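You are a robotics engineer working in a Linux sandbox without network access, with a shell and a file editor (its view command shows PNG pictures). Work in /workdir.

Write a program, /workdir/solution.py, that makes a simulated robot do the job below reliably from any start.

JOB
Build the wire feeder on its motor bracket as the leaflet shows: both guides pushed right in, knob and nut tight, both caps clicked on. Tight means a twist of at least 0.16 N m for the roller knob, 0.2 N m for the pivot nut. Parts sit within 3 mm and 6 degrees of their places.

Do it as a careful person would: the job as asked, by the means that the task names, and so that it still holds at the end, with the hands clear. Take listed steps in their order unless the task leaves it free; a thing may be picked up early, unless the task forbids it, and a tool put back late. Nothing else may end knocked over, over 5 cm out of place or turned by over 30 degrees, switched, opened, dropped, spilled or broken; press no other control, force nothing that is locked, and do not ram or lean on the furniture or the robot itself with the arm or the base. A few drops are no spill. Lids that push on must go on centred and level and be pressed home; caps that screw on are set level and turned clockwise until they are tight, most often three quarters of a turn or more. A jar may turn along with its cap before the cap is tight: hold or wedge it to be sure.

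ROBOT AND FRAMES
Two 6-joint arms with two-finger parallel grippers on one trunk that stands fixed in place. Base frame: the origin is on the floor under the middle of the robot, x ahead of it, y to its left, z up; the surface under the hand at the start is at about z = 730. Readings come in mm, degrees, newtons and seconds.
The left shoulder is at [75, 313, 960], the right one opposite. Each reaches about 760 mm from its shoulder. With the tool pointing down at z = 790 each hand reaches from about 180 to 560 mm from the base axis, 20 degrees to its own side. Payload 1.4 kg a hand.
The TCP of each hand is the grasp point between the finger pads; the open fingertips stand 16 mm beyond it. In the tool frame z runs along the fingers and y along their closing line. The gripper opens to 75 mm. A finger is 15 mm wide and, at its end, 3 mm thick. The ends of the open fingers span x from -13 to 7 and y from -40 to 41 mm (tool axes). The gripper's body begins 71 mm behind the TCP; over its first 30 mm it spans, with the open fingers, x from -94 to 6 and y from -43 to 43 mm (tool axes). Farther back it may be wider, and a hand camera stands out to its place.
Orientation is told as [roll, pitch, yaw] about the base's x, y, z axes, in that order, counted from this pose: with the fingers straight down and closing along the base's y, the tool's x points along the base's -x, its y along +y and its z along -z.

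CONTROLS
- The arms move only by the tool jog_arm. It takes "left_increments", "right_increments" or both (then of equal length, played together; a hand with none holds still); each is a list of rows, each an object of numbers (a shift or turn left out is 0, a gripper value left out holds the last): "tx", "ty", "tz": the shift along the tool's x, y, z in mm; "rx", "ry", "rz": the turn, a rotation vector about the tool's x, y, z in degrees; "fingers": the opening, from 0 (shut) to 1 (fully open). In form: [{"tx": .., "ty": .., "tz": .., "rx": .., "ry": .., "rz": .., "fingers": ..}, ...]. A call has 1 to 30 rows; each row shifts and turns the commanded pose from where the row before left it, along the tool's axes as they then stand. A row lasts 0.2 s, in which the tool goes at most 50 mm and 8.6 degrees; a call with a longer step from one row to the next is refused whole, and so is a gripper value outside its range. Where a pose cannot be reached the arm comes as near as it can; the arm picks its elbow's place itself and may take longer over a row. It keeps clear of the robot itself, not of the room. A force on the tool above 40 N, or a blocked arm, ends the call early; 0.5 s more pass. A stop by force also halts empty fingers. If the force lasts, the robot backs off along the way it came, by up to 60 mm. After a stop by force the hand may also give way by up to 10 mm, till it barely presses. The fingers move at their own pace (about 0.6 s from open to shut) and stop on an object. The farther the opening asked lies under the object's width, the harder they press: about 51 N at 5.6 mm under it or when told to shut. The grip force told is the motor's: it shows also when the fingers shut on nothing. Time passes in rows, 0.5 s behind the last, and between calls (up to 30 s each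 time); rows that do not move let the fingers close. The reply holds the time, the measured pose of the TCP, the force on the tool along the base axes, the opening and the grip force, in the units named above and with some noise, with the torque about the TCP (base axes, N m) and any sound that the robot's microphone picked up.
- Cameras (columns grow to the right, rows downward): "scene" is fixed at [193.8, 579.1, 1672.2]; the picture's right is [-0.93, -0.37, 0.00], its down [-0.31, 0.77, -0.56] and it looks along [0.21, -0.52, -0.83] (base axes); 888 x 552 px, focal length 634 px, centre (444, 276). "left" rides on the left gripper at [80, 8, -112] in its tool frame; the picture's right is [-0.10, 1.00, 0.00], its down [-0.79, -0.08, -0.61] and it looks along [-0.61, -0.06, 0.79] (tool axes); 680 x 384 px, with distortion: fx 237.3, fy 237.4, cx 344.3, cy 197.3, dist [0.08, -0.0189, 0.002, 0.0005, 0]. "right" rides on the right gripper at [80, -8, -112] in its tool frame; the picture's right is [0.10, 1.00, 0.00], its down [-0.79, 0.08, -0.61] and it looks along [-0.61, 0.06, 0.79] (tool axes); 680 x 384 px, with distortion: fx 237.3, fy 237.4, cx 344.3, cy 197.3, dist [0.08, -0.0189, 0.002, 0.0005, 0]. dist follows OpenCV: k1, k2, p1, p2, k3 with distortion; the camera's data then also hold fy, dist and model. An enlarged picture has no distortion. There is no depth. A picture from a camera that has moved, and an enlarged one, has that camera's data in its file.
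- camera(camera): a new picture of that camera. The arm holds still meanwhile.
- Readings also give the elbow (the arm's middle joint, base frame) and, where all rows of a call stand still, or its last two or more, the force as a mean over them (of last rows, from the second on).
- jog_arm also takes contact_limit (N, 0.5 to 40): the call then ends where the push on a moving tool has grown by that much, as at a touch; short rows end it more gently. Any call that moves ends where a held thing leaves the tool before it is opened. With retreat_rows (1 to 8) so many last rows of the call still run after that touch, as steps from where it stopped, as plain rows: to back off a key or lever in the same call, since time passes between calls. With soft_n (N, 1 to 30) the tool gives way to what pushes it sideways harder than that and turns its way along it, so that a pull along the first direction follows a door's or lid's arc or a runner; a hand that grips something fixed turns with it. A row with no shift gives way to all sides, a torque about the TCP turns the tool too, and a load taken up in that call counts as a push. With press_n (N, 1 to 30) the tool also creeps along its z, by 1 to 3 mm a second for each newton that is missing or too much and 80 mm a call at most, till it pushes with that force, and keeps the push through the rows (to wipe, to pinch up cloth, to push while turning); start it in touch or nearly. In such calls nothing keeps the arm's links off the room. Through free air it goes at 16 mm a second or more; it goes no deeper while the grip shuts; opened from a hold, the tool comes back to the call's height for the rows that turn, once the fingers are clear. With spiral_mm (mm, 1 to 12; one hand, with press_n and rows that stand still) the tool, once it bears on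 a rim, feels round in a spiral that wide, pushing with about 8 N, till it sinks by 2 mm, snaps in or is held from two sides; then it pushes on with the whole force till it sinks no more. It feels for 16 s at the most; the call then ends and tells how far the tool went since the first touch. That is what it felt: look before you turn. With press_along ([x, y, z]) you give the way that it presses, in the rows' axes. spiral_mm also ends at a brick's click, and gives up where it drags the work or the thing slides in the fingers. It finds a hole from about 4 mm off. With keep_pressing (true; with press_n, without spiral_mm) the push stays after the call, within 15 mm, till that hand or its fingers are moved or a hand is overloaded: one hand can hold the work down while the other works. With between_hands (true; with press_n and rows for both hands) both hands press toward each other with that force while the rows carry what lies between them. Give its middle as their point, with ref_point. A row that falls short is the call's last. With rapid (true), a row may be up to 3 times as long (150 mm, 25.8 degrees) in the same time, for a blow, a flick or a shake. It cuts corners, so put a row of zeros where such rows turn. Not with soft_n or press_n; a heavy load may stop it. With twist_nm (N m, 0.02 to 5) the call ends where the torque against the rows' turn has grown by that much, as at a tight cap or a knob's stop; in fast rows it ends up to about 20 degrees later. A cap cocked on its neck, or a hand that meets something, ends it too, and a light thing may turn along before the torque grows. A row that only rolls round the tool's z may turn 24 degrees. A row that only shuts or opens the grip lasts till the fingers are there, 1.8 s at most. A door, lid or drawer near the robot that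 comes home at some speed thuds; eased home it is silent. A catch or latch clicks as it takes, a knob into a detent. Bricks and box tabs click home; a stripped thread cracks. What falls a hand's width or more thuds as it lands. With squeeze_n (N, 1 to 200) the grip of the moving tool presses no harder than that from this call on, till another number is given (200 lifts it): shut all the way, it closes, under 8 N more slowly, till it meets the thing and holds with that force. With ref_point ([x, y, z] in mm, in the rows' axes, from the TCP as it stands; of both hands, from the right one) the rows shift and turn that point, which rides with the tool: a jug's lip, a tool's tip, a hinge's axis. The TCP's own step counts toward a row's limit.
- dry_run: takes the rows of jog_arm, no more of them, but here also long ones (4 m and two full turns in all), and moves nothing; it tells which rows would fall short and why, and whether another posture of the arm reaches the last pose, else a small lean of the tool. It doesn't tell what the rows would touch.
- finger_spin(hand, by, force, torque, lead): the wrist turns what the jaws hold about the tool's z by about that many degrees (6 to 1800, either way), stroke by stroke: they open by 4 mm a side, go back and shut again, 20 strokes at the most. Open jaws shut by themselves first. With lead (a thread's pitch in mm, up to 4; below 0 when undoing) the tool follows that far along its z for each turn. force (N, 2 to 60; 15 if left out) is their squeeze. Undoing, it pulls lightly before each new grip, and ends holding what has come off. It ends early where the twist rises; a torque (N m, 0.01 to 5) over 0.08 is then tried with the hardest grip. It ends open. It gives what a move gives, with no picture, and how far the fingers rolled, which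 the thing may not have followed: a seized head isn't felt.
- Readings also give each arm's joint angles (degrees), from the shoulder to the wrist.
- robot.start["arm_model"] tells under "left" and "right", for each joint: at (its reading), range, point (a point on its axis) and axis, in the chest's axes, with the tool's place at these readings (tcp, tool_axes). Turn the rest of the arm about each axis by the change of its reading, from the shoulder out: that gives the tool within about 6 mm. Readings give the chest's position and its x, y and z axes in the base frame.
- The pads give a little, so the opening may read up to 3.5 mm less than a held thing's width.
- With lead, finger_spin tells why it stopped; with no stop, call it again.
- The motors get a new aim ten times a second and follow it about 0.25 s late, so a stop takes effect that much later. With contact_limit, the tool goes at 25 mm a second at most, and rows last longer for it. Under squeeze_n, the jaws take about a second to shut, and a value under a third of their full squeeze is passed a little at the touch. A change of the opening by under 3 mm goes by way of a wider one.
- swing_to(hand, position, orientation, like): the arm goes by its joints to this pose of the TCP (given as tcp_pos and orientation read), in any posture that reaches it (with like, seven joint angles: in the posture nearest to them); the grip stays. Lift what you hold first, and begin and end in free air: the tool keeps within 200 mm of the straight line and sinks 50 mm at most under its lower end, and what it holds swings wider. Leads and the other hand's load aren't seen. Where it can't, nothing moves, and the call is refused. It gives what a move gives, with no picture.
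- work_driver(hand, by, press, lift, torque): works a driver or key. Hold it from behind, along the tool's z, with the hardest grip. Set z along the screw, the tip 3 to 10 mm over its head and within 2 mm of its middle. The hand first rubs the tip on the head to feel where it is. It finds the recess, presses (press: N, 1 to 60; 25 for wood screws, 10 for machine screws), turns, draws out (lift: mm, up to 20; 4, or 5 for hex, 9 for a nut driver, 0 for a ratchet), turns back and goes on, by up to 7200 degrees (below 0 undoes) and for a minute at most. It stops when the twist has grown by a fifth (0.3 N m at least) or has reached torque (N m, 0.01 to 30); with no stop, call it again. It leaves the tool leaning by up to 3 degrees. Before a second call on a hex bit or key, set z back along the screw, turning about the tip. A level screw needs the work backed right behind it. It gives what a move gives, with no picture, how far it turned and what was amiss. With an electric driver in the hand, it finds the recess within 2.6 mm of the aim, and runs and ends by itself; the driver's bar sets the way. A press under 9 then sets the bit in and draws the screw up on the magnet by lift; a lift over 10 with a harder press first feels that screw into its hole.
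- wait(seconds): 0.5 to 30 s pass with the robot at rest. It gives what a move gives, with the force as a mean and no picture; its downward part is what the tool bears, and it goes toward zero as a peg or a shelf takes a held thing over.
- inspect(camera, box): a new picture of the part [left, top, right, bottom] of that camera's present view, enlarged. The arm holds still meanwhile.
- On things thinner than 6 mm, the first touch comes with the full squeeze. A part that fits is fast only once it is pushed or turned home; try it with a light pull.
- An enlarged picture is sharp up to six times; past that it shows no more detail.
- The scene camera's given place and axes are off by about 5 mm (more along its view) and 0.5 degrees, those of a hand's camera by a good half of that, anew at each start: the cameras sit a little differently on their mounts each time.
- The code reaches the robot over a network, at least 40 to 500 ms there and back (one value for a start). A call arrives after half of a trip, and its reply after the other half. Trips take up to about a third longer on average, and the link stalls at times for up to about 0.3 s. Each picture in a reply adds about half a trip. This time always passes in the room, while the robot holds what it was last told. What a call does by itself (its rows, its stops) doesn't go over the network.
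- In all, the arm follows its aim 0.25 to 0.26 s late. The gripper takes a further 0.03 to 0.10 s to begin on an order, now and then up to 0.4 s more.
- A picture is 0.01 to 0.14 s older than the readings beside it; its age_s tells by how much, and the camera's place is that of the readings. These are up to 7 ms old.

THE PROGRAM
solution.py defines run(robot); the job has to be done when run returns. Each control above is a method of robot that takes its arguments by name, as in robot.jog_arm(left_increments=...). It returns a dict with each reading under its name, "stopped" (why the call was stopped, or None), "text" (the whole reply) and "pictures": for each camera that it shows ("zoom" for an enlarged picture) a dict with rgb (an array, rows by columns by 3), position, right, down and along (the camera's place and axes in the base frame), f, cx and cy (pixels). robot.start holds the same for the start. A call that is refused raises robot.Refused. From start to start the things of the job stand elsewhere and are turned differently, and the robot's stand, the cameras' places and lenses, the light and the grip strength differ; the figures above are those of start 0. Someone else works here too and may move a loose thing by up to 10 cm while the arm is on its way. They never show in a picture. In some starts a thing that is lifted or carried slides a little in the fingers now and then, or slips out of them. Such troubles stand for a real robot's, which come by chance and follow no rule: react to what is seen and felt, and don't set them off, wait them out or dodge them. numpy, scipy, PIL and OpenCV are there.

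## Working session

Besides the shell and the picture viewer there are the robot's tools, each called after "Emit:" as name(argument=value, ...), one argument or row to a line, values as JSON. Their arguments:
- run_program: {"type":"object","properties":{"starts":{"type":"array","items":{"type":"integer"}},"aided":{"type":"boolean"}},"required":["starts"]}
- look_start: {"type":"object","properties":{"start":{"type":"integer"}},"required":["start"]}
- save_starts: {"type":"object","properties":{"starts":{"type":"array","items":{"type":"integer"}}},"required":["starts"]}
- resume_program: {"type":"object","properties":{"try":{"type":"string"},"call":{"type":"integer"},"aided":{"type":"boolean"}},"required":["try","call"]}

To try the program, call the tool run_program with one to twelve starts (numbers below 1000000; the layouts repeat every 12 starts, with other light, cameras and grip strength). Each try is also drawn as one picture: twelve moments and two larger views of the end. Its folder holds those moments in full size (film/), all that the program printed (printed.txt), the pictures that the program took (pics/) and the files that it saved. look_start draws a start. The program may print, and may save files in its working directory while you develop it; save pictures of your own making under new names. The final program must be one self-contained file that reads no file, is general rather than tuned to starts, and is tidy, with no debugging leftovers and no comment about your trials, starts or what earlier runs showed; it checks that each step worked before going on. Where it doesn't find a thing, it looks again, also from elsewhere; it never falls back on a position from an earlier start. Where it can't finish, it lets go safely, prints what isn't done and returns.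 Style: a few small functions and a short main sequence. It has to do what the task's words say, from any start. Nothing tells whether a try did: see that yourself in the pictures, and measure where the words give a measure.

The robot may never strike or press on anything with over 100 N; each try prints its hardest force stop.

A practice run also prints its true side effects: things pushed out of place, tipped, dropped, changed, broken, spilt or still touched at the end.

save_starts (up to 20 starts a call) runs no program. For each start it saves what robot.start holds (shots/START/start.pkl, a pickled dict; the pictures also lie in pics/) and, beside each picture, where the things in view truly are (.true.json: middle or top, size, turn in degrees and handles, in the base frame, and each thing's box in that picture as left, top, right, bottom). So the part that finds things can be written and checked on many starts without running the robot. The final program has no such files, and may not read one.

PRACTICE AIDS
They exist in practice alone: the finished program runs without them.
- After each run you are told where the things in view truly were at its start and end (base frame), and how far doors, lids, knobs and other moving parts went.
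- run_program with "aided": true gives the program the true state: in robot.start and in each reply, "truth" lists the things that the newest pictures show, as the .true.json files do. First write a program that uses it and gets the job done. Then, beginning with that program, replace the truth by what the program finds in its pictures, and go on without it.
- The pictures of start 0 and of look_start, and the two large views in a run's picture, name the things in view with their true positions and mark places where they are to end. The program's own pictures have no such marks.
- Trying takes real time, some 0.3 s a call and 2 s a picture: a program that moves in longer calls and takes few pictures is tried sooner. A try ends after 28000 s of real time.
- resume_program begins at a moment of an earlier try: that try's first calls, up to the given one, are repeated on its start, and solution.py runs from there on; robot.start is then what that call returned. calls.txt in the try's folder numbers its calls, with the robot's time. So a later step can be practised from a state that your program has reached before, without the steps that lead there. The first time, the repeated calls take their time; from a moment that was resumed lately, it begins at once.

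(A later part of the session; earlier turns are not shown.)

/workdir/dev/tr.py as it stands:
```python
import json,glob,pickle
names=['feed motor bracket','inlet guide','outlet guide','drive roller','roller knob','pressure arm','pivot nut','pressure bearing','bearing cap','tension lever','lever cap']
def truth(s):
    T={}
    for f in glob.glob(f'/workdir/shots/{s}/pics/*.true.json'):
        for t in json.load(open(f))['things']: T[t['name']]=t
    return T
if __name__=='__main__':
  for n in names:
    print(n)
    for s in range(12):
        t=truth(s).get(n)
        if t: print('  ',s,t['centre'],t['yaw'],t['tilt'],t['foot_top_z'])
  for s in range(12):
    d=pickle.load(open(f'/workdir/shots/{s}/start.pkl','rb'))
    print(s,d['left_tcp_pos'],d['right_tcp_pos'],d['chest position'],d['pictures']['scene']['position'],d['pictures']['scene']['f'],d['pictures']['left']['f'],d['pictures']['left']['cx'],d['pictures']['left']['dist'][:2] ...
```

```bash
cd /workdir/dev && cat src/50_* src/55_*
```

```text
# ---------------------------------------------------------------------------------------------- the bench

PLATE = np.array([(x, y, z) for x in (-55, 55) for y in (-58, 58) for z in (66, 85)], float)


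class Bench:
    """What is known of the work: the hands, the bracket with all that is on it, and the loose parts."""

    def __init__(self, robot):
        self.hands = [Hand(robot, 'left'), Hand(robot, 'right')]
        self.busy = self.hands[0]
        self.parts, self.mounted = leaflet(), []
        self.bare_bracket, self.bracket = bracket_shape(), None
        self.ground = Ground()

    def assembly(self, but=None):
        return self.bare_bracket + joined(part.shape.plain().at(part.seat) for part in self.mounted if part is not but)

    def loose(self):
        return [part for part in self.parts if part not in self.mounted]

    def obstacles(self, but=None):
        loose = [part.shape.plain().at(part.pose) for part in self.loose() if part.pose is not None and part is not but]
        return joined([self.assembly().plain().at(self.bracket), *loose])

    def make_way_for(self, hand):
        self.busy = hand
        for other in self.hands:
            if other is not hand:
                park(other)


def park(hand):
    place = shift(230, 440 * hand.side, 960) @ turn(Z, 40 * hand.side) @ DOWN
    if norm(hand.pose[:3, 3] - place[:3, 3]) > 30:
        hand.travel(place)


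def calibrate_mount(hand):
    """Finds where the camera sits on the hand, from how it sees the open fingers."""
    edges = finger_edges(hand.opening)
    picture = hand.snap(carry(hand.pose, edges.edges[:, 0]), 5)
    picture.cover = Shape()
    guesses = [hand.pose @ shift(x, 0, -x) for x in (0, -3, 3)]
    tool, quality = best_fit(edges, guesses, picture, 10, (6, 6, 6, 0.001, 0.001, 0.001))
    log('mount', hand.name, to_step(inv(hand.pose) @ tool), quality)
    if quality > 0.4:
        hand.mount = inv(tool) @ picture.camera


def spot_bracket(shape, picture):
    """The bracket's likeliest pose in a wide picture, and how well it fits there."""
    scale = picture.scale_on_table()
    dark = (colour_map(picture, Shape()) == GREY) & (picture.rgb.mean(2) < 110)
    near, far = (cv2.blur(dark.astype(np.float32), (int(span * scale),) * 2) for span in (130, 260))
    score, best = near - 0.7 * far, (HERE, 0.0)
    for _ in range(3):
        pixel = cv2.minMaxLoc(score)[3]
        cv2.circle(score, pixel, int(60 * scale), -1, -1)
        place = picture.on_level(np.array(pixel), TABLE + 35) - 35 * Z
        guesses = [shift(place) @ turn(Z, heading) for heading in range(0, 360, 5)]
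        fit = best_fit(shape, guesses, picture, 45, (15, 15, 15, 5, 5, 5), grain=2.5, tries=6)
        best = max(best, fit, key=lambda fit: fit[1])
        if best[1] > 0.55:
            break
    return best


def find_bracket(bench):
    for ahead, hand in itertools.product((340, 270, 420), bench.hands):
        bench.make_way_for(hand)
        hand.travel(hand.raised(shift(ahead, 80 * hand.side, 950) @ turn(Y, -15) @ DOWN, TABLE + 165), TABLE + 165)
        area = [(ahead + x, y * hand.side, TABLE + 50) for x in (-60, 260) for y in (-220, 200)]
        pose, quality = spot_bracket(bench.assembly(), hand.snap(area, 0))
        log('spot', pose[:3, 3], quality)
        if quality > 0.45:
            bench.bracket = pose
            return
    raise Trouble('the bracket is not to be found')


def see_bracket(bench, hand, cover=Shape(), slack=6):
    """Finds the bracket near where it was, and else further off."""
    best = HERE, 0.0
    for slack, headings in ((slack, [0]), (max(slack, 40), range(-21, 22, 3))):
        picture = hand.snap(carry(bench.bracket, PLATE), slack)
        guesses = [bench.bracket @ turn(Z, heading) for heading in headings]
        fit = best_fit(bench.assembly(), guesses, picture, slack, (9, 9, 9, 3, 3, 3), cover, grain=1 + slack / 40)
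        best = max(best, fit, key=lambda fit: fit[1])
        if best[1] > 0.55:
            break
    pose, quality = best
    log('bracket', hand.name, to_step(inv(bench.bracket) @ pose), quality)
    if quality < 0.38:
        raise Trouble('the bracket is not where it was')
    bench.bracket = pose
    for part in bench.mounted:
        if not part.round:
            see_swing(bench, part, picture, cover)


def swing_of(part):
    """How far the arm or the lever stands turned on its post, counterclockwise."""
    return to_step(inv(part.home) @ part.seat)[5]


def see_swing(bench, part, picture, cover):
    """Finds how the arm or the lever sits on its post, and moves the seats on it along."""
    cover = cover + bench.assembly(but=part).at(bench.bracket)
    guesses = [bench.bracket @ part.home @ turn(Z, angle) for angle in [swing_of(part), *np.arange(-9, 5, 1.5)]]
    pose, quality = best_fit(part.shape, guesses, picture, 1, (1, 1, 1, 0.5, 0.5, 3), cover)
    log('swing', part.name, to_step(inv(bench.bracket @ part.home) @ pose), quality)
    if quality > 0.35:
        for other in bench.parts:
            if other is part or other.rides == part.name:
                other.seat = inv(bench.bracket) @ pose @ inv(part.home) @ other.home


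def bracket_views(hand, bracket, count):
    """Tool poses from which the camera sees the bracket, in postures as unlike each other as can be."""
    top = carry(bracket, 70 * Z)
    heading = np.degrees(np.arctan2(top[1] - 300 * hand.side, top[0] - 60))
    poses = np.array([shift(top) @ turn(Z, heading) @ turn(Y, -lean) @ turn(X, aside) @ turn(Z, roll) @ DOWN @ shift(back)
                      for lean in (0, 15, -15, 30) for aside in (0, -15, 15) for roll in (0, -80, 80)
                      for back in ((-20, 0, -95), (90, 0, -110))])
    poses = poses[(hand.leeway(poses) > 8) & [carry(pose, HAND_POINTS)[:, 2].min() > TABLE + 125 for pose in poses]]
    joints, chosen = joints_for(hand.root, poses) * [2, 2, 1, 1, 2, 1], [0]
    while len(chosen) < count:
        chosen.append(norm(joints[:, None] - joints[chosen], axis=2).min(1).argmax())
    return poses[[0] + sorted(chosen[1:], key=lambda k: joints[k, 5])]


def fit_offsets(bench, sightings):
    """Finds the arms' offsets with which all sightings agree on one level bracket, and the tips stay near their readings."""
    def level(place):
        return shift(place[0], place[1], TABLE) @ turn(Z, place[2])

    def misfits(values):
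        errors = dict(zip(bench.hands, values[3:].reshape(2, 9)))
        gaps = [error / [15, 8, 6, 1, 1, 1, 4, 3, 4] for error in errors.values()]
        for hand, motors, seen in sightings:
            tool = tool_pose(hand.told_root + errors[hand][:3], motors + errors[hand][3:])
            gaps.append(to_step(inv(level(values) @ shift(70 * Z)) @ tool @ seen @ shift(70 * Z)) * [1, 1, 1, 3, 3, 3])
            gaps.append((tool - tool_pose(hand.told_root, motors))[:3, 3] / 25)
        return np.concatenate(gaps)

    heading = np.degrees(np.arctan2(bench.bracket[1, 0], bench.bracket[0, 0]))
    found = least_squares(misfits, np.r_[bench.bracket[:2, 3], heading, np.zeros(18)], loss='soft_l1', f_scale=2)
    bench.bracket = level(found.x)
    for hand, error in zip(bench.hands, found.x[3:].reshape(2, 9)):
        hand.root, hand.offsets = hand.told_root + error[:3], error[3:]
    log('offsets', found.x, found.fun[18:].reshape(-1, 9)[:, :6].std(0))


def calibrate(bench):
    sightings = []
    for hand in bench.hands:
        bench.make_way_for(hand)
        for view in bracket_views(hand, bench.bracket, 6):
            first = all(other is not hand for other, *_ in sightings)
            hand.travel(hand.raised(view, TABLE + 165) if first else view)
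            if first:
                calibrate_mount(hand)
            see_bracket(bench, hand, slack=45 if first else 20)
            sightings.append((hand, hand.motors, inv(hand.pose) @ bench.bracket))
            fit_offsets(bench, sightings)


# ---------------------------------------------------------------------------------------------- finding the parts

DOUBTFUL, SURE = 0.2, 0.45


def identify(bench, hand, suspects, place, floor):
    """Looks closely at a blob and notes the suspect that fits it best, unless that fitted better elsewhere."""
    cover, best = bench.assembly().at(bench.bracket), (None, None, DOUBTFUL)
    for large in (False, True):
        group = [part for part in suspects if (part.size > 70) == large]
        if group and best[2] < 0.55:
            picture = hand.snap([place], 95 if large else 38)
            colours = colour_map(picture, cover)
            fits = [(part, *recognise(part, picture, colours, cover, place, floor)) for part in group]
            log('blob', place, [(part.name, round(float(sure), 2)) for part, _, sure in fits])
            best = max(best, *fits, key=lambda fit: fit[2])
    part, pose, sure = best
    if part and sure > part.sure:
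        part.pose, part.sure = pose, sure


def search(bench, hand, area, crowding):
    """Maps an area of the table and looks in it for the parts that are not surely known."""
    picture = hand.snap(area, 0)
    colours = colour_map(picture, bench.assembly().at(bench.bracket))
    bench.ground.learn(picture, colours)
    for colour, place, _ in blobs(picture, colours, crowding):
        suspects = [part for part in bench.loose() if part.colour == colour]
        known = joined(part.shape.plain().at(part.pose) for part in bench.loose()
                       if part.sure > SURE and colour in (GREY, part.colour))
        on_table = bench.ground.under(place, bench.ground.unseen) < 22
        if on_table and known.distance(place, 20) > 12 and any(part.sure < SURE for part in suspects):
            identify(bench, hand, suspects, place, TABLE + 5)


def survey(bench, wanted=None, crowding=0.6):
    """Searches the whole table, or till the wanted part is found."""
    for hand in bench.hands[::-1]:
        bench.make_way_for(hand)
        hand.open_to(75)
        for ahead, lean, near, far in ((230, 0, 150, 350), (380, 5, 320, 520), (490, 18, 480, 690)):
            hand.travel(hand.raised(shift(ahead, 240 * hand.side, 945) @ turn(Y, -lean) @ DOWN, TABLE))
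            for span in ((-50, 270), (230, 550)):
                search(bench, hand, [(x, y * hand.side, TABLE + 10) for x in (near, far) for y in span], crowding)
                if wanted and wanted.sure > SURE:
                    return


def viewpoints(bench, place, distance):
    """Hands and tool poses from which a place can be seen: the nearer hand first, and each from several sides."""
    for hand in sorted(bench.hands, key=lambda hand: norm(place - hand.root)):
        heading = np.degrees(np.arctan2(*(place - hand.root)[1::-1]))
        for roll in (0, 75, -75):
            poses = np.array([shift(place) @ turn(Z, heading) @ turn(Y, -lean) @ turn(Z, roll) @ DOWN
                              @ shift(0.45 * distance - 30, 0, -distance) for lean in (0, 15, -15, 30, 40)])
            for pose in poses[hand.leeway(poses) > 3][:1]:
                yield hand, hand.raised(pose, TABLE + 125)


def find_again(bench, part):
    """Looks for a part round where it was last, from several sides, and then all over the table."""
    if part.pose is not None:
        place = carry(part.pose, part.middle) * [1, 1, 0] + TABLE * Z
        for hand, pose in itertools.islice(viewpoints(bench, place, 200), 4):
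            bench.make_way_for(hand)
            hand.travel(pose)
            hand.open_to(75)
            search(bench, hand, place + 130 * spokes(8), 0.7)
            if part.sure:
                return
    survey(bench, part, crowding=1.1)
    if not part.sure:
        raise Trouble(f'the {part.name} is not to be found')


def see_loose(bench, hand, part):
    """Measures a loose part anew from close by, with the ground round it."""
    picture = hand.snap(carry(part.pose, part.corners), 20)
    cover = bench.obstacles(but=part)
    colours = colour_map(picture, cover)
    bench.ground.learn(picture, colours)
    lowest = carry(part.pose, part.corners)[:, 2].min()
    floor = lowest if lowest > TABLE + 50 else TABLE + 5
    pose, sure = recognise(part, picture, colours, cover, carry(part.pose, part.mark), floor, [part.pose])
    log('loose', part.name, pose[:3, 3], pose[:3, 2], 'moved', pose[:3, 3] - part.pose[:3, 3], sure)
    if sure < max(DOUBTFUL, part.sure / 2):
        part.sure = 0
        raise Trouble(f'the {part.name} is not where it was')
    part.pose, part.sure = pose, sure


def see_held(hand, part, cover=Shape(), on_post=False):
    """Measures how the part sits between the fingers: near where it is thought to be, and else further off."""
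    if hand.opening < part.width - 5:
        raise Trouble(f'the {part.name} has slipped out')
    frame = hand.pose @ spun(hand.held, Y)
    spin = inv(frame) @ hand.pose @ hand.held
    best = frame, 0.4 if on_post else 0.0
    for slack, tilts, spins, trust in ((4, (0, -6, 6), [0], 1.0), (10, range(-60, 61, 6), range(-24, 25, 3), 0.8)):
        picture = hand.snap(carry(frame @ spin, part.corners), slack + 2)
        guesses = [hand.pose @ about(11 * Z, turn(Y, tilt)) @ inv(hand.pose) @ frame @ turn(Z, angle)
                   for tilt in tilts for angle in ([0] if part.round else spins)]
        doubt = (4, 1, 4, 1.5, 5, 0.001 if part.round else 5)
        pose, quality = best_fit(part.shape.at(spin), guesses, picture, slack, doubt, cover)
        best = max(best, (pose, trust * quality), key=lambda fit: fit[1])
        log('held', part.name, (inv(hand.pose) @ pose)[:3, 3], to_step(inv(frame) @ pose), quality)
        if on_post or best[1] > 0.5:
            break
    if best[1] < 0.25:
        raise Trouble(f'the {part.name} is not to be seen between the fingers')
    hand.held = inv(hand.pose) @ best[0] @ spin
    hand.bulk = np.vstack([HAND_POINTS, carry(hand.held, part.corners)])


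def see_on_post(bench, hand, part, heights):
    """How high over its seat the part sits on its post, looked for near these heights; None if it is not seen there.

    An arm or lever that has come to lie askew on the bracket counts as a loose part again.
    """
    see_bracket(bench, hand, part.shape.at(bench.bracket @ part.seat @ shift(heights[0] * Z)))
    seat = bench.bracket @ part.seat
    swings = [0] if part.round else sorted(range(-24, 25, 3), key=abs)
    guesses = np.array([seat @ shift(height * Z) @ turn(Z, angle) @ turn(Y, droop)
                        for height in heights for angle in swings for droop in (0, -6, 6)[:len(swings)]])
    picture = hand.snap(np.vstack(placed(guesses, part.corners)), 6)
    doubt = (0.7, 0.7, 3, 2, 2, 0.001 if part.round else 4)
    pose, quality = best_fit(part.shape, guesses, picture, 2, doubt, bench.assembly().at(bench.bracket))
    off = to_step(inv(seat) @ pose)
    log('seated', part.name, off, quality)
    if quality > 0.42 and norm(off[:2]) < 3 and norm(off[3:5]) < 4 + off[2] and abs(off[5]) < part.play:
        return off[2]
    if quality > 0.42 and not part.round:
        part.pose, part.sure = pose, quality
    return None


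def height_on_post(bench, part):
    """The same for a part that was let go or lost near its seat, looked for from several sides if need be."""
    seat = bench.bracket @ part.seat
    heights, views = np.arange(0, part.travel, 2.5), viewpoints(bench, carry(seat, part.middle), 80)
    for hand, pose in [(bench.busy, None), *itertools.islice(views, 3)]:
        if part.sure or part.pose is None or norm((part.pose - seat)[:3, 3]) > part.travel + 25:
            break
        if pose is not None:
            bench.make_way_for(hand)
            hand.travel(pose)
        if pose is not None or not part.round:
            hand.open_to(60)
        near = pose is not None or norm((hand.pose - seat)[:3, 3]) < 100
        if near and (height := see_on_post(bench, hand, part, heights)) is not None:
            return height
    return None
```

```bash
cd /workdir/dev && cat src/60_* src/70_*
```

```text
# ---------------------------------------------------------------------------------------------- choosing grips

SPINS = np.array([turn(Z, spin) for spin in range(0, 360, 15)])
STOPOVER_COST = 14


@functools.cache
def grips(part):
    """Tool poses in the part's frame, by spin about its z and by tilt and place of the pads, and their costs.

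    A grip costs the more, the shorter the line that the pads hold, and if the fingers hide a long part's far end.
    """
    poses = np.array([shift(point) @ turn(Y, tilt) @ DOWN @ shift(0, 0, -depth) for tilt in np.arange(-180, 180, 7.5)
                      for point in np.linspace(*part.grip, 5)[1:-1] for depth in (11, 13)])
    x, _, z, _ = np.moveaxis(inv(poses) @ np.c_[np.linspace(*part.grip, 20), np.ones(20)].T, -2, 0)
    held = np.clip(np.minimum(np.minimum(16 - z, 6 - x), (x - z + 21) * 0.7) / 4, 0, 1).mean(-1)
    tools = SPINS[:, None] @ poses
    points = np.vstack([finger_points(0, 4, part.width + 3, 8), BODY_POINTS])
    free = [part.shape.distance(placed(row, points), 2).min(-1) > 1 for row in (tools[:1] if part.round else tools)]
    hidden = fingers_shape(part.width).hides(placed(inv(tools), 0.7 * part.middle[None]).reshape(-1, 3), CAMERA_PLACE)
    return tools, np.where(free, 1.2 / (held + 0.01) ** 2, np.inf) + 8 * hidden.reshape(tools.shape[:2])


def reach_costs(hand, tools, opening, stroke, clearance):
    """What it costs to have the tool at each of these poses; infinite where it is out of reach or hits something."""
    costs = np.full(tools.shape[:-2], np.inf)
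    able = (tools[..., 2, 2] < -0.55) & (np.abs(tools[..., 2, 1]) < 0.3)
    able[able] = hand.leeway(tools[able]) > 4
    tools = tools[able]
    total = (np.degrees(np.arccos(-tools[:, 2, 2].clip(-1, 1))) / 25) ** 2 + (tools[:, 2, 1] / 0.15) ** 2
    total += 15 / hand.leeway(tools) + (60 / joints_for(hand.root, tools)[:, 2]) ** 3
    for points, least, ample in ((finger_points(0, 5, opening, stroke), 0.7, 5), (BODY_POINTS, 3, 15), (SIGHT_POINTS, 0, 5)):
        gap = clearance(placed(tools, points), ample).min(-1).clip(0)
        total += np.where(gap < least, np.inf, 6 * (1 - gap / ample) ** 2)
    costs[able] = total
    return costs


def table_costs(bench, hand, part, pose, tools, obstacles):
    """What each grip costs where the part lies on the table in this pose. The map is too rough to rule one out."""
    corners, tools = carry(pose, part.corners), pose @ tools
    floor, table = corners[:, 2].min(), np.min(corners[:, 2] - bench.ground.under(corners, bench.ground.boards))
    costs = reach_costs(hand, tools, part.width, 12,
                        lambda points, limit: np.minimum(obstacles.distance(points, limit), 2 * (points[..., 2] - floor + 1)))
    able = np.isfinite(costs)
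    points = placed(tools[able], np.vstack([finger_points(0, 8, part.width + 8, 8), BODY_POINTS]))
    sunk = table + bench.ground.under(points, bench.ground.tops) - points[..., 2]
    costs[able] += 4 * np.clip(sunk.max(-1), 0, 8)
    return costs


def ways_up(part):
    """How the part can sit on its seat: as it is and, if it fits either way up, turned over."""
    return [HERE, shift(part.height * Z) @ turn(X, 180)][:2 if part.height else 1]


def seat_costs(bench, hand, part, tools):
    """What each grip costs on each of the part's seats, which the hand must also be able to come up to."""
    poses = np.array([bench.bracket @ part.seat @ way_up @ tools for way_up in ways_up(part)])
    before = shift(bench.bracket[:3, :3] @ part.seat[:3, 2] * (part.travel + 10) + 5 * Z) @ poses
    costs = reach_costs(hand, poses, part.width, 6, bench.assembly().at(bench.bracket).distance)
    return np.where(hand.leeway(before) > 2, costs, np.inf)


def any_spin(part, costs):
    return costs.min(0, keepdims=True) if part.round else costs


def free_spots(bench):
    """The roomiest places on the table to the left, in the middle and to the right, within easy reach."""
    ground = bench.ground
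    for aside in (200, 0, -200):
        merit = np.minimum(ground.room, 70) - norm((ground.places[..., :2] - [370, aside]) / [25, 30], axis=2) ** 2
        cell = np.unravel_index(merit.argmax(), merit.shape)
        if ground.room[cell] > 25:
            yield np.array([*ground.places[cell][:2], TABLE + ground.filled[cell]])


class Routes:
    """The ways in which a part can get to its seat: in one grip, or laid down and taken anew in between."""

    def __init__(self, bench, part):
        self.bench, self.part = bench, part
        self.tools, self.holds = grips(part)
        self.direct = np.array([any_spin(part, seat_costs(bench, hand, part, self.tools).min(0)) for hand in bench.hands])

    def resting_places(self):
        """Groups of poses on free spots: first one at rest, then those from which the part topples into it."""
        part, ground, obstacles = self.part, self.bench.ground, self.bench.obstacles(but=self.part)
        headings = range(0, 360, 60 if part.size < 40 else 30)
        for spot, rest, heading in itertools.product(free_spots(self.bench), resting_turns(part), headings):
            leans = (0, -20, 20) if part.size < 40 and rest[2, 2] > -0.9 else [0]
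            poses = [laid(part, turn(Z, heading) @ turn(Y, lean) @ rest, spot) for lean in leans]
            corners = carry(poses[0], part.corners)
            level = np.all(ground.under(corners, ground.filled) == spot[2] - TABLE)
            if level and ground.under(corners, ground.room).min() > 8 and obstacles.distance(corners, 12).min() > 10:
                yield poses

    def stopovers(self):
        """Poses in which the part may be let go, the cost of the way on from each, and that from each grip."""
        bench, part = self.bench, self.part
        groups, obstacles = list(self.resting_places()), bench.obstacles(but=part)
        if not groups:
            raise Trouble(f'there is no room to lay the {part.name} down')
        poses, sizes = np.vstack(groups), [len(group) for group in groups]
        at_rest = np.repeat(np.cumsum(sizes) - sizes, sizes)
        costs = np.array([[any_spin(part, table_costs(bench, hand, part, pose, self.tools, obstacles))
                           for hand in bench.hands] for pose in poses])
        onward = self.direct
        for _ in range(4):
            remaining = (costs + self.holds + onward).min((1, 2, 3))[at_rest] + STOPOVER_COST
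            onward = np.minimum(self.direct, (costs.T + remaining).T.min(0))
        return poses, remaining, onward

    def first_grip(self, *favoured):
        """The hand and the grip that begin the cheapest way. What has been tried before costs more."""
        bench, part = self.bench, self.part
        if part.round:
            part.pose = spun(part.pose, np.cross(Z, part.pose[:3, 2]))
        costs = np.array([table_costs(bench, hand, part, part.pose, self.tools, bench.obstacles(but=part)) + self.holds
                          for hand in bench.hands])
        for hand, tool, weight in part.tried + list(favoured):
            unlike = norm((part.pose @ self.tools - tool) * [1, 1, 1, 0.005], axis=(-2, -1))
            costs[bench.hands.index(hand)] += weight * np.maximum(1 - unlike, 0)
        totals = costs + self.direct
        if totals.min() > costs.min() + 4 + STOPOVER_COST:
            totals = costs + self.stopovers[2]
        which, *grip = np.unravel_index(totals.argmin(), totals.shape)
        log('plan', part.name, totals.min(), 'direct', (costs + self.direct).min(), 'here', costs.min(), which, 'spin', grip[0] * 15, 'tilt', grip[1] // 6 * 7.5 - 180, grip[1] % 6)
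        if np.isinf(totals.min()):
            part.sure = 0
            raise Trouble(f'neither hand can take the {part.name} as it lies')
        return bench.hands[which], self.tools[tuple(grip)]

    def best_seat(self, hand):
        """The pose on its seat to which the held part is best brought, and what that costs."""
        spins = SPINS if self.part.round else SPINS[:1]
        costs = seat_costs(self.bench, hand, self.part, spins @ inv(hand.held))
        if self.part.torque:
            costs += 2 * sum(np.isinf(np.roll(costs, steps, 1)) for steps in range(1, 9))
        way_up, spin = np.unravel_index(costs.argmin(), costs.shape)
        return ways_up(self.part)[way_up] @ spins[spin], costs.min()

    def best_stopover(self, hand):
        """The tool's pose in which the held part is best laid down."""
        poses, remaining, _ = self.stopovers
        spins, obstacles = SPINS if self.part.round else SPINS[:1], self.bench.obstacles(but=self.part)
        costs = np.array([table_costs(self.bench, hand, self.part, pose, spins @ inv(hand.held) @ shift(-2 * Z), obstacles)
                          for pose in poses]) + np.minimum(remaining, 200)[:, None]
        if np.isinf(costs.min()):
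            raise Trouble(f'the {self.part.name} cannot be laid down as it is held')
        which, spin = np.unravel_index(costs.argmin(), costs.shape)
        log('stopover', poses[which][:3, 3], poses[which][:3, 2], costs.min(), remaining[which])
        return poses[which] @ spins[spin] @ inv(hand.held)
# ---------------------------------------------------------------------------------------------- handling the parts

SEARCH = np.array([(0, 0), (0.8, 0), (-0.8, 0), (1.6, 0), (-1.6, 0), (0, 1), (0, -1), (2.5, 0), (-2.5, 0)])
TWISTS = (0, 2.5, -2.5, 5, -5)


def hover_over(bench, part, routes):
    """Brings a hand over the part, looking and choosing anew till the choice holds. Returns the hand and its grip."""
    hand, grip = routes.first_grip()
    for stubborn in (8, 16, 32, 64):
        chosen, tool = hand, part.pose @ grip
        part.tried.append((hand, tool, 4))
        bench.make_way_for(hand)
        hand.travel(hand.raised(shift(65 * Z) @ tool))
        hand.open_to(part.width + 12)
        see_loose(bench, hand, part)
        hand, grip = routes.first_grip((hand, tool, -stubborn))
        if hand is chosen and norm(to_step(inv(tool) @ part.pose @ grip)) < 30:
            return hand, grip
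    raise Trouble(f'the {part.name} looks different from every side')


def close_on(hand, part):
    """Shuts the fingers on the part that lies between them, which centres it and sets it square to them."""
    held = inv(hand.pose) @ part.pose
    hand.shut()
    log('closed', hand.opening, hand.reply[hand.name + '_gripper_force'])
    if not -4 < hand.opening - part.width < 1.5:
        hand.open_to(part.width + 12)
        raise Trouble(f'the fingers missed the {part.name}')
    middle = np.mean(part.grip, 0)
    hand.held = aimed(shift(-carry(held, middle) * Y) @ held @ shift(middle), Z, held[:3, 2] * [1, 0, 1]) @ shift(-middle)
    part.sure = 0


def pick(bench, hand, part, grip):
    """Takes up the part that the hand hovers over."""
    tool = part.pose @ grip
    hand.move(hand.raised(shift(25 * Z) @ tool), pace=12)
    picture = hand.snap(carry(part.pose, part.corners), 8)
    pose, quality = settle(part, part.pose, picture, 5, bench.obstacles(but=part))
    change = carry(pose, np.mean(part.grip, 0)) - carry(part.pose, np.mean(part.grip, 0))
    log('near', change, quality)
    if quality < 0.3 or norm(change) > 8:
        raise Trouble(f'the {part.name} has moved')
    hand.move(shift(change + 5 * Z) @ tool, pace=6)
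    hand.home_in(shift(change) @ tool)
    part.pose, hand.source = pose, shift(change) @ tool
    close_on(hand, part)
    hand.lift(35)
    see_held(hand, part)


def release(hand, part):
    part.pose = hand.pose @ hand.held
    hand.let_go()
    hand.lift(28)


def lay_down(hand, part, tool):
    hand.travel(hand.raised(shift(12 * Z) @ tool))
    hand.move(shift(-3 * Z) @ tool, pace=3, force=np.zeros(3))
    release(hand, part)


def free_hand(bench, part):
    """Ends a hold that came to nothing: a part that is well on its post stays there, another goes back to its place."""
    hand, seat = bench.busy, bench.bracket @ part.seat
    if hand.held is not None:
        *aside, height = carry(inv(seat) @ hand.pose @ hand.held, np.mean(part.grip, 0)) - np.mean(part.grip, 0)
        if hand.opening < part.width - 5 or norm(aside) < 4 and -5 < height < 2.5 + part.round * part.travel / 2:
            release(hand, part)
        else:
            if norm(aside) < 25 and -5 < height < part.travel + 8:
                hand.move(shift(seat[:3, 2] * (part.travel + 10 - height)) @ hand.pose, pace=3, force=np.zeros(3))
            lay_down(hand, part, hand.source)


def off_seat(bench, hand, part, goal, on_post):
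    """How far the held part's leading end is beside its seat's axis, and how high over its seat."""
    see_bracket(bench, hand, part.shape.at(hand.pose @ hand.held))
    see_held(hand, part, bench.assembly().at(bench.bracket), on_post)
    nose = part.corners[:, 2].min() * Z
    off = inv(bench.bracket @ part.seat) @ hand.pose @ hand.held @ inv(goal)
    *aside, height = carry(off, nose) - nose
    log('off', np.array(aside), height, to_step(off)[3:], hand.reply[hand.name + '_force'])
    if on_post and (angle_between(off[:3, 2], Z) > 10 or angle_between(bench.bracket[:3, 2], Z) > 5):
        raise Trouble(f'the {part.name} sits askew')
    return np.array(aside), height


def insert(bench, hand, part, goal):
    """Feeds the held part onto its seat, looking after each step.

    Where it misses, it backs off and tries beside that; where it binds, it is wiggled, and then turned a little.
    """
    home = 7.5 if part.torque else 3 if part.clicks else 0.8
    last, stuck, misses, jams = np.inf, 0, 0, 0
    for _ in range(80):
        aside, height = off_seat(bench, hand, part, goal, last < part.travel - 3)
        stuck = stuck + 1 if abs(last - height) < 1 and height < part.travel + 3 else 0
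        last, entered, seat = height, height < part.travel - 3, bench.bracket @ part.seat
        if stuck > (0 if height < home else 1 if height < 2 else 3 if height < 4.5 else 9):
            return
        if misses == len(SEARCH) or jams == (2 if part.round else len(TWISTS)):
            break
        beside, twisted = SEARCH[misses] @ (inv(seat) @ spun(seat, hand.pose[:3, 1]))[:2, :2].T, turn(Z, TWISTS[jams])
        force = np.r_[np.clip(0.5 * stuck * (beside - aside), -2, 2), -(1.2 + 0.8 * seat[2, 2]) * stuck]
        step, pace = 5 if height < part.travel + 6 else height - part.travel - 3, 2.5
        if stuck > 3:
            step, force, last = -3, np.zeros(3), height + 9
            misses, jams = misses + (not entered), jams + entered
        elif stuck > 1 and entered:
            force, pace = force + 2.5 * spokes(8), 0.33
        elif part.travel + 1 < height < part.travel + 6 and norm(aside - beside) > 1.5:
            step, last = height - part.travel - 2.5, np.inf
        target = seat @ shift(*beside, max(height - step, -1.5)) @ twisted @ goal @ inv(hand.held)
        hand.move(target, pace, force @ seat[:3, :3].T if min(height, height - step) < part.travel + 2 else None)
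    raise Trouble(f'the {part.name} does not go on')


def press(bench, hand, part, goal):
    """Presses a cap harder and harder; tells whether it was heard to snap on, or else is seen to be right down."""
    for force in range(6, 28, 3):
        if not hand.heard_snap:
            hand.move(hand.pose, force=-force * Z)
            log('press', force)
    return hand.heard_snap or off_seat(bench, hand, part, goal, True)[1] < 0.8


def put_on(bench, hand, part, goal):
    """Brings the held part home, or starts it on its thread, and lets it go."""
    hand.heard_snap = False
    insert(bench, hand, part, goal)
    if part.clicks:
        part.fast = press(bench, hand, part, goal)
    if part.torque:
        hand.follow(swing(bench, hand, part, hand.pose, -1), force=-2 * Z)
    release(hand, part)


def fetch(bench, part):
    """Takes the loose part, and either puts it on or lays it down so that it can be taken better."""
    if not part.sure:
        find_again(bench, part)
    routes = Routes(bench, part)
    hand, grip = hover_over(bench, part, routes)
    pick(bench, hand, part, grip)
    goal, cost = routes.best_seat(hand)
    log('seat cost', cost)
    if np.isinf(cost):
        lay_down(hand, part, routes.best_stopover(hand))
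    else:
        hand.travel(bench.bracket @ part.seat @ shift((part.travel + 10) * Z) @ goal @ inv(hand.held))
        put_on(bench, hand, part, goal)


def reach_for(bench, hand, part, grip, height):
    """Brings the open fingers over a part that is on its post."""
    bench.make_way_for(hand)
    hand.travel(hand.raised(shift(25 * Z) @ bench.bracket @ part.seat @ shift(height * Z) @ grip))
    hand.open_to(part.width + 12)


def straddle(bench, hand, part, grip, height):
    """Sets the open fingers round a part that is on its post; returns its height as it is seen now."""
    height = see_on_post(bench, hand, part, [height])
    if height is None:
        raise Trouble(f'the {part.name} is not to be seen on its post')
    part.pose = bench.bracket @ part.seat @ shift(height * Z)
    hand.home_in(part.pose @ grip)
    return height


def post_grip(bench, part):
    """The hand and the grip with which the part is best held on its post, and can be turned there the farthest."""
    tools, holds = grips(part)
    costs = np.array([seat_costs(bench, hand, part, tools)[0] for hand in bench.hands]) + holds
    merits = np.sum(1 / (costs + 5), 1) if part.torque else -costs.min(1)
    which, grip = np.unravel_index(merits.argmax(), merits.shape)
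    return bench.hands[which], tools[costs[which, :, grip].argmin(), grip]


def push_home(bench, part, height):
    """Grips a part anew that is on its post but not home, and brings it there."""
    hand, grip = post_grip(bench, part)
    reach_for(bench, hand, part, grip, height)
    straddle(bench, hand, part, grip, height)
    close_on(hand, part)
    put_on(bench, hand, part, HERE)
```

```bash
cd /workdir/dev && cat src/80_* src/90_* dbg.py build.py tb rg
```

```text
# ---------------------------------------------------------------------------------------------- the knob and the nut

def swing(bench, hand, part, tool, way):
    """The tool poses, 7.5 degrees apart, through which the hand can turn about the part's seat from this one."""
    axis = bench.bracket @ part.seat
    poses = np.array([axis @ turn(Z, way * angle) @ inv(axis) @ tool for angle in np.arange(0, 230, 7.5)])
    obstacles = bench.assembly().at(bench.bracket)
    free = np.isfinite(reach_costs(hand, shift(3 * Z) @ poses, part.width, 8, obstacles.distance))
    return poses[:1 + np.argmin(np.r_[free[1:], False])]


def twist(hand):
    """The clockwise twist of the tool beyond the wrist's friction, from the told torque and the last joint's lag."""
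    lag = (hand.motors - hand.ordered)[5]
    return (hand.reply[f'{hand.name}_torque'][2] + lag * JOINT_STIFFNESS[5]) / 2 - 0.1


def wind_up(bench, part, height, way):
    """Brings a hand over the part, turned as far as it goes against the given way. Returns the hand and its grip."""
    hand, grip = post_grip(bench, part)
    seat = bench.bracket @ part.seat
    grip = inv(seat) @ swing(bench, hand, part, seat @ grip, -way)[-1]
    reach_for(bench, hand, part, grip, height)
    return hand, grip


def tighten(hand, part, stroke):
    """Makes a stroke step by step; tells whether the part resisted with well over its torque."""
    excess = []
    for pose in stroke[1:]:
        hand.follow([pose], force=-Z)
        excess.append(max(0, twist(hand) - part.torque))
        log('tighten', twist(hand), hand.reply[f'{hand.name}_torque'][2], hand.opening, hand.pose[2, 3] - pose[2, 3])
        if hand.opening < part.width - 4:
            break
        if sum(excess[-6:]) > 0.4:
            return True
    return False


def screw(bench, part, height):
    """Runs a part that sits on its thread down, stroke by stroke, and tightens it."""
    hand, grip = wind_up(bench, part, height, -1)
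    stiff = False
    for _ in range(30):
        height = straddle(bench, hand, part, grip, height)
        stroke = swing(bench, hand, part, hand.pose, -1)
        if height > 1.8 and not stiff:
            hand.shut(25)
            hand.follow(stroke, force=-2 * Z)
            stiff = twist(hand) > part.torque
            log('stroke', len(stroke), twist(hand), hand.opening)
        else:
            hand.shut()
            part.fast = tighten(hand, part, stroke)
        hand.relax()
        hand.open_to(part.width + 12)
        if part.fast:
            return hand.lift(28)
        hand.follow(stroke[norm(stroke - hand.pose, axis=1)[:, 1].argmin()::-1])
    raise Trouble(f'the {part.name} does not get tight')


def undo(bench, part, height):
    """Loosens a tight part by one stroke."""
    hand, grip = wind_up(bench, part, height, 1)
    straddle(bench, hand, part, grip, height)
    close_on(hand, part)
    part.fast = False
    hand.follow(swing(bench, hand, part, hand.pose, 1)[:8], force=np.zeros(3))
    release(hand, part)


def straighten(bench, arm):
    """Swings the pressure arm to where the bearing and the lever have room, by closing the fingers on its fork."""
    tips = np.array([shift(92, 0, 21) @ spin @ turn(Y, tilt) @ DOWN @ shift(-16 * Z)
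                     for spin in SPINS[::12] for tilt in range(-45, 46, 15)])
    obstacles = bench.assembly(but=arm).at(bench.bracket)
    costs = [reach_costs(hand, bench.bracket @ arm.home @ tips, 14, 34, obstacles.distance) for hand in bench.hands]
    which, tip = np.unravel_index(np.argmin(costs), np.shape(costs))
    hand = bench.hands[which]
    bench.make_way_for(hand)
    hand.travel(shift(25 * Z) @ bench.bracket @ arm.home @ tips[tip])
    for _ in range(6):
        hand.open_to(48)
        see_bracket(bench, hand)
        log('straighten', swing_of(arm))
        if abs(swing_of(arm)) < 0.8:
            return hand.lift(25)
        hand.home_in(bench.bracket @ arm.home @ tips[tip])
        hand.shut(7)
    hand.open_to(48)
    raise Trouble(f'the {arm.name} does not swing back')
# ---------------------------------------------------------------------------------------------- the job

def advance(bench, part):
    """Looks how far the part has got and takes the next step with it; tells whether it is mounted as it should be."""
    free_hand(bench, part)
    height = height_on_post(bench, part)
    swung = [other for other in bench.mounted if other.name == part.clamps and abs(swing_of(other)) > 1.2 + 0.4 * part.fast]
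    if height is None and part.fast:
        raise Trouble(f'the {part.name} is not to be seen on its post')
    if height is None:
        fetch(bench, part)
    elif part.torque and part.fast and (swung or height > 2.5):
        undo(bench, part, height)
    elif swung:
        straighten(bench, *swung)
    elif part.torque and not part.fast:
        screw(bench, part, height)
    elif height > (2.5 if part.fast else 1.5) or part.clicks and not part.fast:
        push_home(bench, part, height)
    else:
        return True
    return False


def persist(step, *arguments, tries=4):
    """Repeats a step until it neither reports trouble nor asks to go on; tells whether it came to that."""
    for _ in range(tries):
        try:
            checkpoint(getattr(arguments[-1], 'name', ''), arguments[0])
            if step(*arguments) is not False:
                return True
        except Trouble as trouble:
            log('TROUBLE', trouble)
            print(f'Trying again: {trouble}.')
    return False


def mount(bench, part):
    if part in bench.mounted:
        bench.mounted.remove(part)
        part.pose = bench.bracket @ part.seat
    if not persist(advance, bench, part, tries=25):
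        persist(free_hand, bench, part)
        return False
    bench.mounted.append(part)
    return True


def run(robot):
    bench = Bench(robot)
    guides = bench.parts[:2]    # nothing holds them in, so they are looked at once more at the end
    if all(persist(step, bench) for step in (find_bracket, calibrate, survey)):
        for part in bench.parts + guides:
            if not mount(bench, part):
                break
    persist(park, bench.busy)
    missing = [part.name for part in bench.loose()]
    print(f'Not done: {", ".join(missing)}.' if missing else 'The wire feeder is built.')
"""dev harness: logging, overlays, checkpoints"""
import os;os.environ["OPENBLAS_NUM_THREADS"]="1"
import sys,pickle,time,glob,json,importlib.util,shutil,gzip
import numpy as np,cv2
cv2.setNumThreads(1)
np.set_printoptions(precision=2,suppress=True,linewidth=200)
import sol
from sol import *
import tr
S=dict(calls=0,time=0,out=None)
def log(*a):
    if S['out'] is None: S['out']=open('o.txt','w')
    print(f"[{S['calls']}]",*[f'{x:.2f}' if isinstance(x,(float,np.floating)) else x for x in a],file=S['out'],flush=True)
sol.log=log
class Rob:
    def __init__(s,r): s.r=r;s.start=r.start;s.Refused=r.Refused
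    def __getattr__(s,n):
        if n.startswith('_') or n=='r': raise AttributeError(n)
        def f(**k):
            S['calls']+=1;r=getattr(s.r,n)(**k);S['time']=r.get('time',S['time'])
            if n=='jog_arm' and extra(r): log('SAID',extra(r))
            return r
        return f
    def __getstate__(s): return {}
def draw(pic,shape,pose,cover=Shape(),k=1,im=None,col=(0,255,0)):
    if im is None: im=cv2.resize(pic.rgb.astype(np.uint8),None,fx=k,fy=k,interpolation=cv2.INTER_CUBIC)
    C=inv(pic.camera)
    for u in (visible_edges(shape,C@pose,pic,(cover+pic.cover).at(C))[1]+.5)*k-.5:
        cv2.circle(im,tuple(np.round(u*16).astype(int)),8,col,-1,cv2.LINE_AA,4)
    return im
def spy():
    orig=sol.best_fit;os.makedirs('fit',exist_ok=True)
    def best_fit(shape,guesses,picture,slack,doubt,cover=Shape(),*a,**k):
        T,q=orig(shape,guesses,picture,slack,doubt,cover,*a,**k)
        n=f"fit/{S['calls']:04d}"
        if q>S.get(n,-1):
            S[n]=q;im=draw(picture,shape,T,cover);cv2.putText(im,f'{q:.2f}',(5,35),0,.6,(255,255,0),1);cv2.imwrite(n+'.jpg',im[...,::-1])
            pickle.dump(dict(guesses=np.array(guesses)[:12],camera=picture.camera,focal=picture.focal,centre=picture.centre,slack=slack,doubt=doubt,T=T,q=q,cover=(cover+picture.cover).plain()),open(n+'.pkl','wb'))
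        return T,q
    sol.best_fit=best_fit
    jog=sol.Hand.jog;J=open('jog.txt','w')
    def j(s,rows,**o):
        a=s.motors
        try: return jog(s,rows,**o)
        finally: print(json.dumps([S['calls'],s.name,S['time'],len(rows),*[np.round(x,3).tolist() for x in(a,s.ordered,s.motors)],s.opening,s.reply[s.name+'_force'],s.reply[s.name+'_torque'],extra(s.reply)]),file=J,flush=True)
    sol.Hand.jog=j
def extra(r): return [l for l in r['text'].split('\n') if not l.startswith(('time','left','right','chest','stops so'))]
def start_no(): return int(os.getcwd().split('start')[-1].split('_')[0])
def checkpoint(tag,*state):
    if not isinstance(state[0],Bench): return
    pickle.dump(state,gzip.open(f"ck_{S['calls']}.pkl",'wb',1));log('CHECKPOINT',tag,'t',S['time'],'cpu',time.process_time())
sol.checkpoint=checkpoint
sol.print=lambda *a:None if a[0].startswith("Trying") else (log(*a),print(*a))
def restore(robot,run,call,ck=None):
    old=pickle.load(gzip.open(f'/workdir/runs/{run}/ck_{ck or call}.pkl','rb'));S['calls']=call;b=old[0]
    b.bare_bracket=bracket_shape();names=[p.name for p in b.mounted];new=leaflet()
    for p,q in zip(b.parts,new):
        q.pose,q.sure,q.fast,q.tried=p.pose,p.sure,p.fast,getattr(p,'tried',[])
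        if hasattr(p,'home'): q.seat=p.seat@inv(p.home)@q.home
    b.parts=new;b.mounted=[p for p in new if p.name in names]
    for h in b.hands:
        h.robot=robot;h.note(robot.start)
        for l in open(f'/workdir/runs/{run}/jog.txt'):
            j=json.loads(l)
            if j[0]<=call and j[1]==h.name: h.ordered=np.array(j[5])
    return b
def truth(robot,hand,*names):
    T={t['name']:t for t in robot.camera(camera=hand.name)['truth']}
    return [(n,T[n]['centre'],T[n]['yaw']) for n in names if n in T]
def true_pose(part,t):
    W=shift(t['centre'])@turn(Z,t['yaw']);c=part.shape.corners();c=(c.max(0)+c.min(0))/2
    if 'guide' in part.name: return W@turn(Z,0 if 'outlet' in part.name else 180)@turn(Y,-84)@shift(-c)
    if part.name=='tension lever': return W@turn(Z,90)@turn(Y,-4)@shift(-c)
    return W@shift(-c)
def cheat(bench):
    T=tr.truth(start_no()%12);t=T['feed motor bracket'];bench.bracket=shift(*t['centre'][:2],730)@turn(Z,t['yaw'])
    for p in bench.parts: p.pose=true_pose(p,T[p.name])
def guarded(f):
    def run(robot):
        import traceback
        spy()
        try: f(Rob(robot))
        except Exception: log(traceback.format_exc()[-1500:])
        log('END t',S['time'],'cpu',time.process_time())
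    return run
import glob,sys
src='\n\n'.join(open(f).read().rstrip('\n')+'\n' for f in sorted(glob.glob('/workdir/dev/src/*.py')))
open('/workdir/dev/sol.py','w').write(src)
#!/bin/bash
# trouble summary: tb 035
cd /workdir/runs
for d in $1_*; do echo "== $d $(tail -2 $d/o.txt | cut -c1-60 | tr '\n' ' ')"; awk '/CHECKPOINT/{p=$3" "$4} /TROUBLE|Error/{c=$1; $1="";$2=""; k=p":"substr($0,1,70); if(!(k in n)){o[++m]=k; f[k]=c}; n[k]++} END{for(i=1;i<=m;i++)print "  "f[o[i]], n[o[i]]"x", o[i]}' $d/o.txt; done
#!/bin/bash
# log range: rg 035_start25 from to [exclude]
awk -F'[][]' -v a=$2 -v b=$3 '$2>=a && $2<=b' /workdir/runs/$1/o.txt | grep -v "${4:-\] bracket\|\] swing}" | tr -s ' ' | cut -c1-140
```

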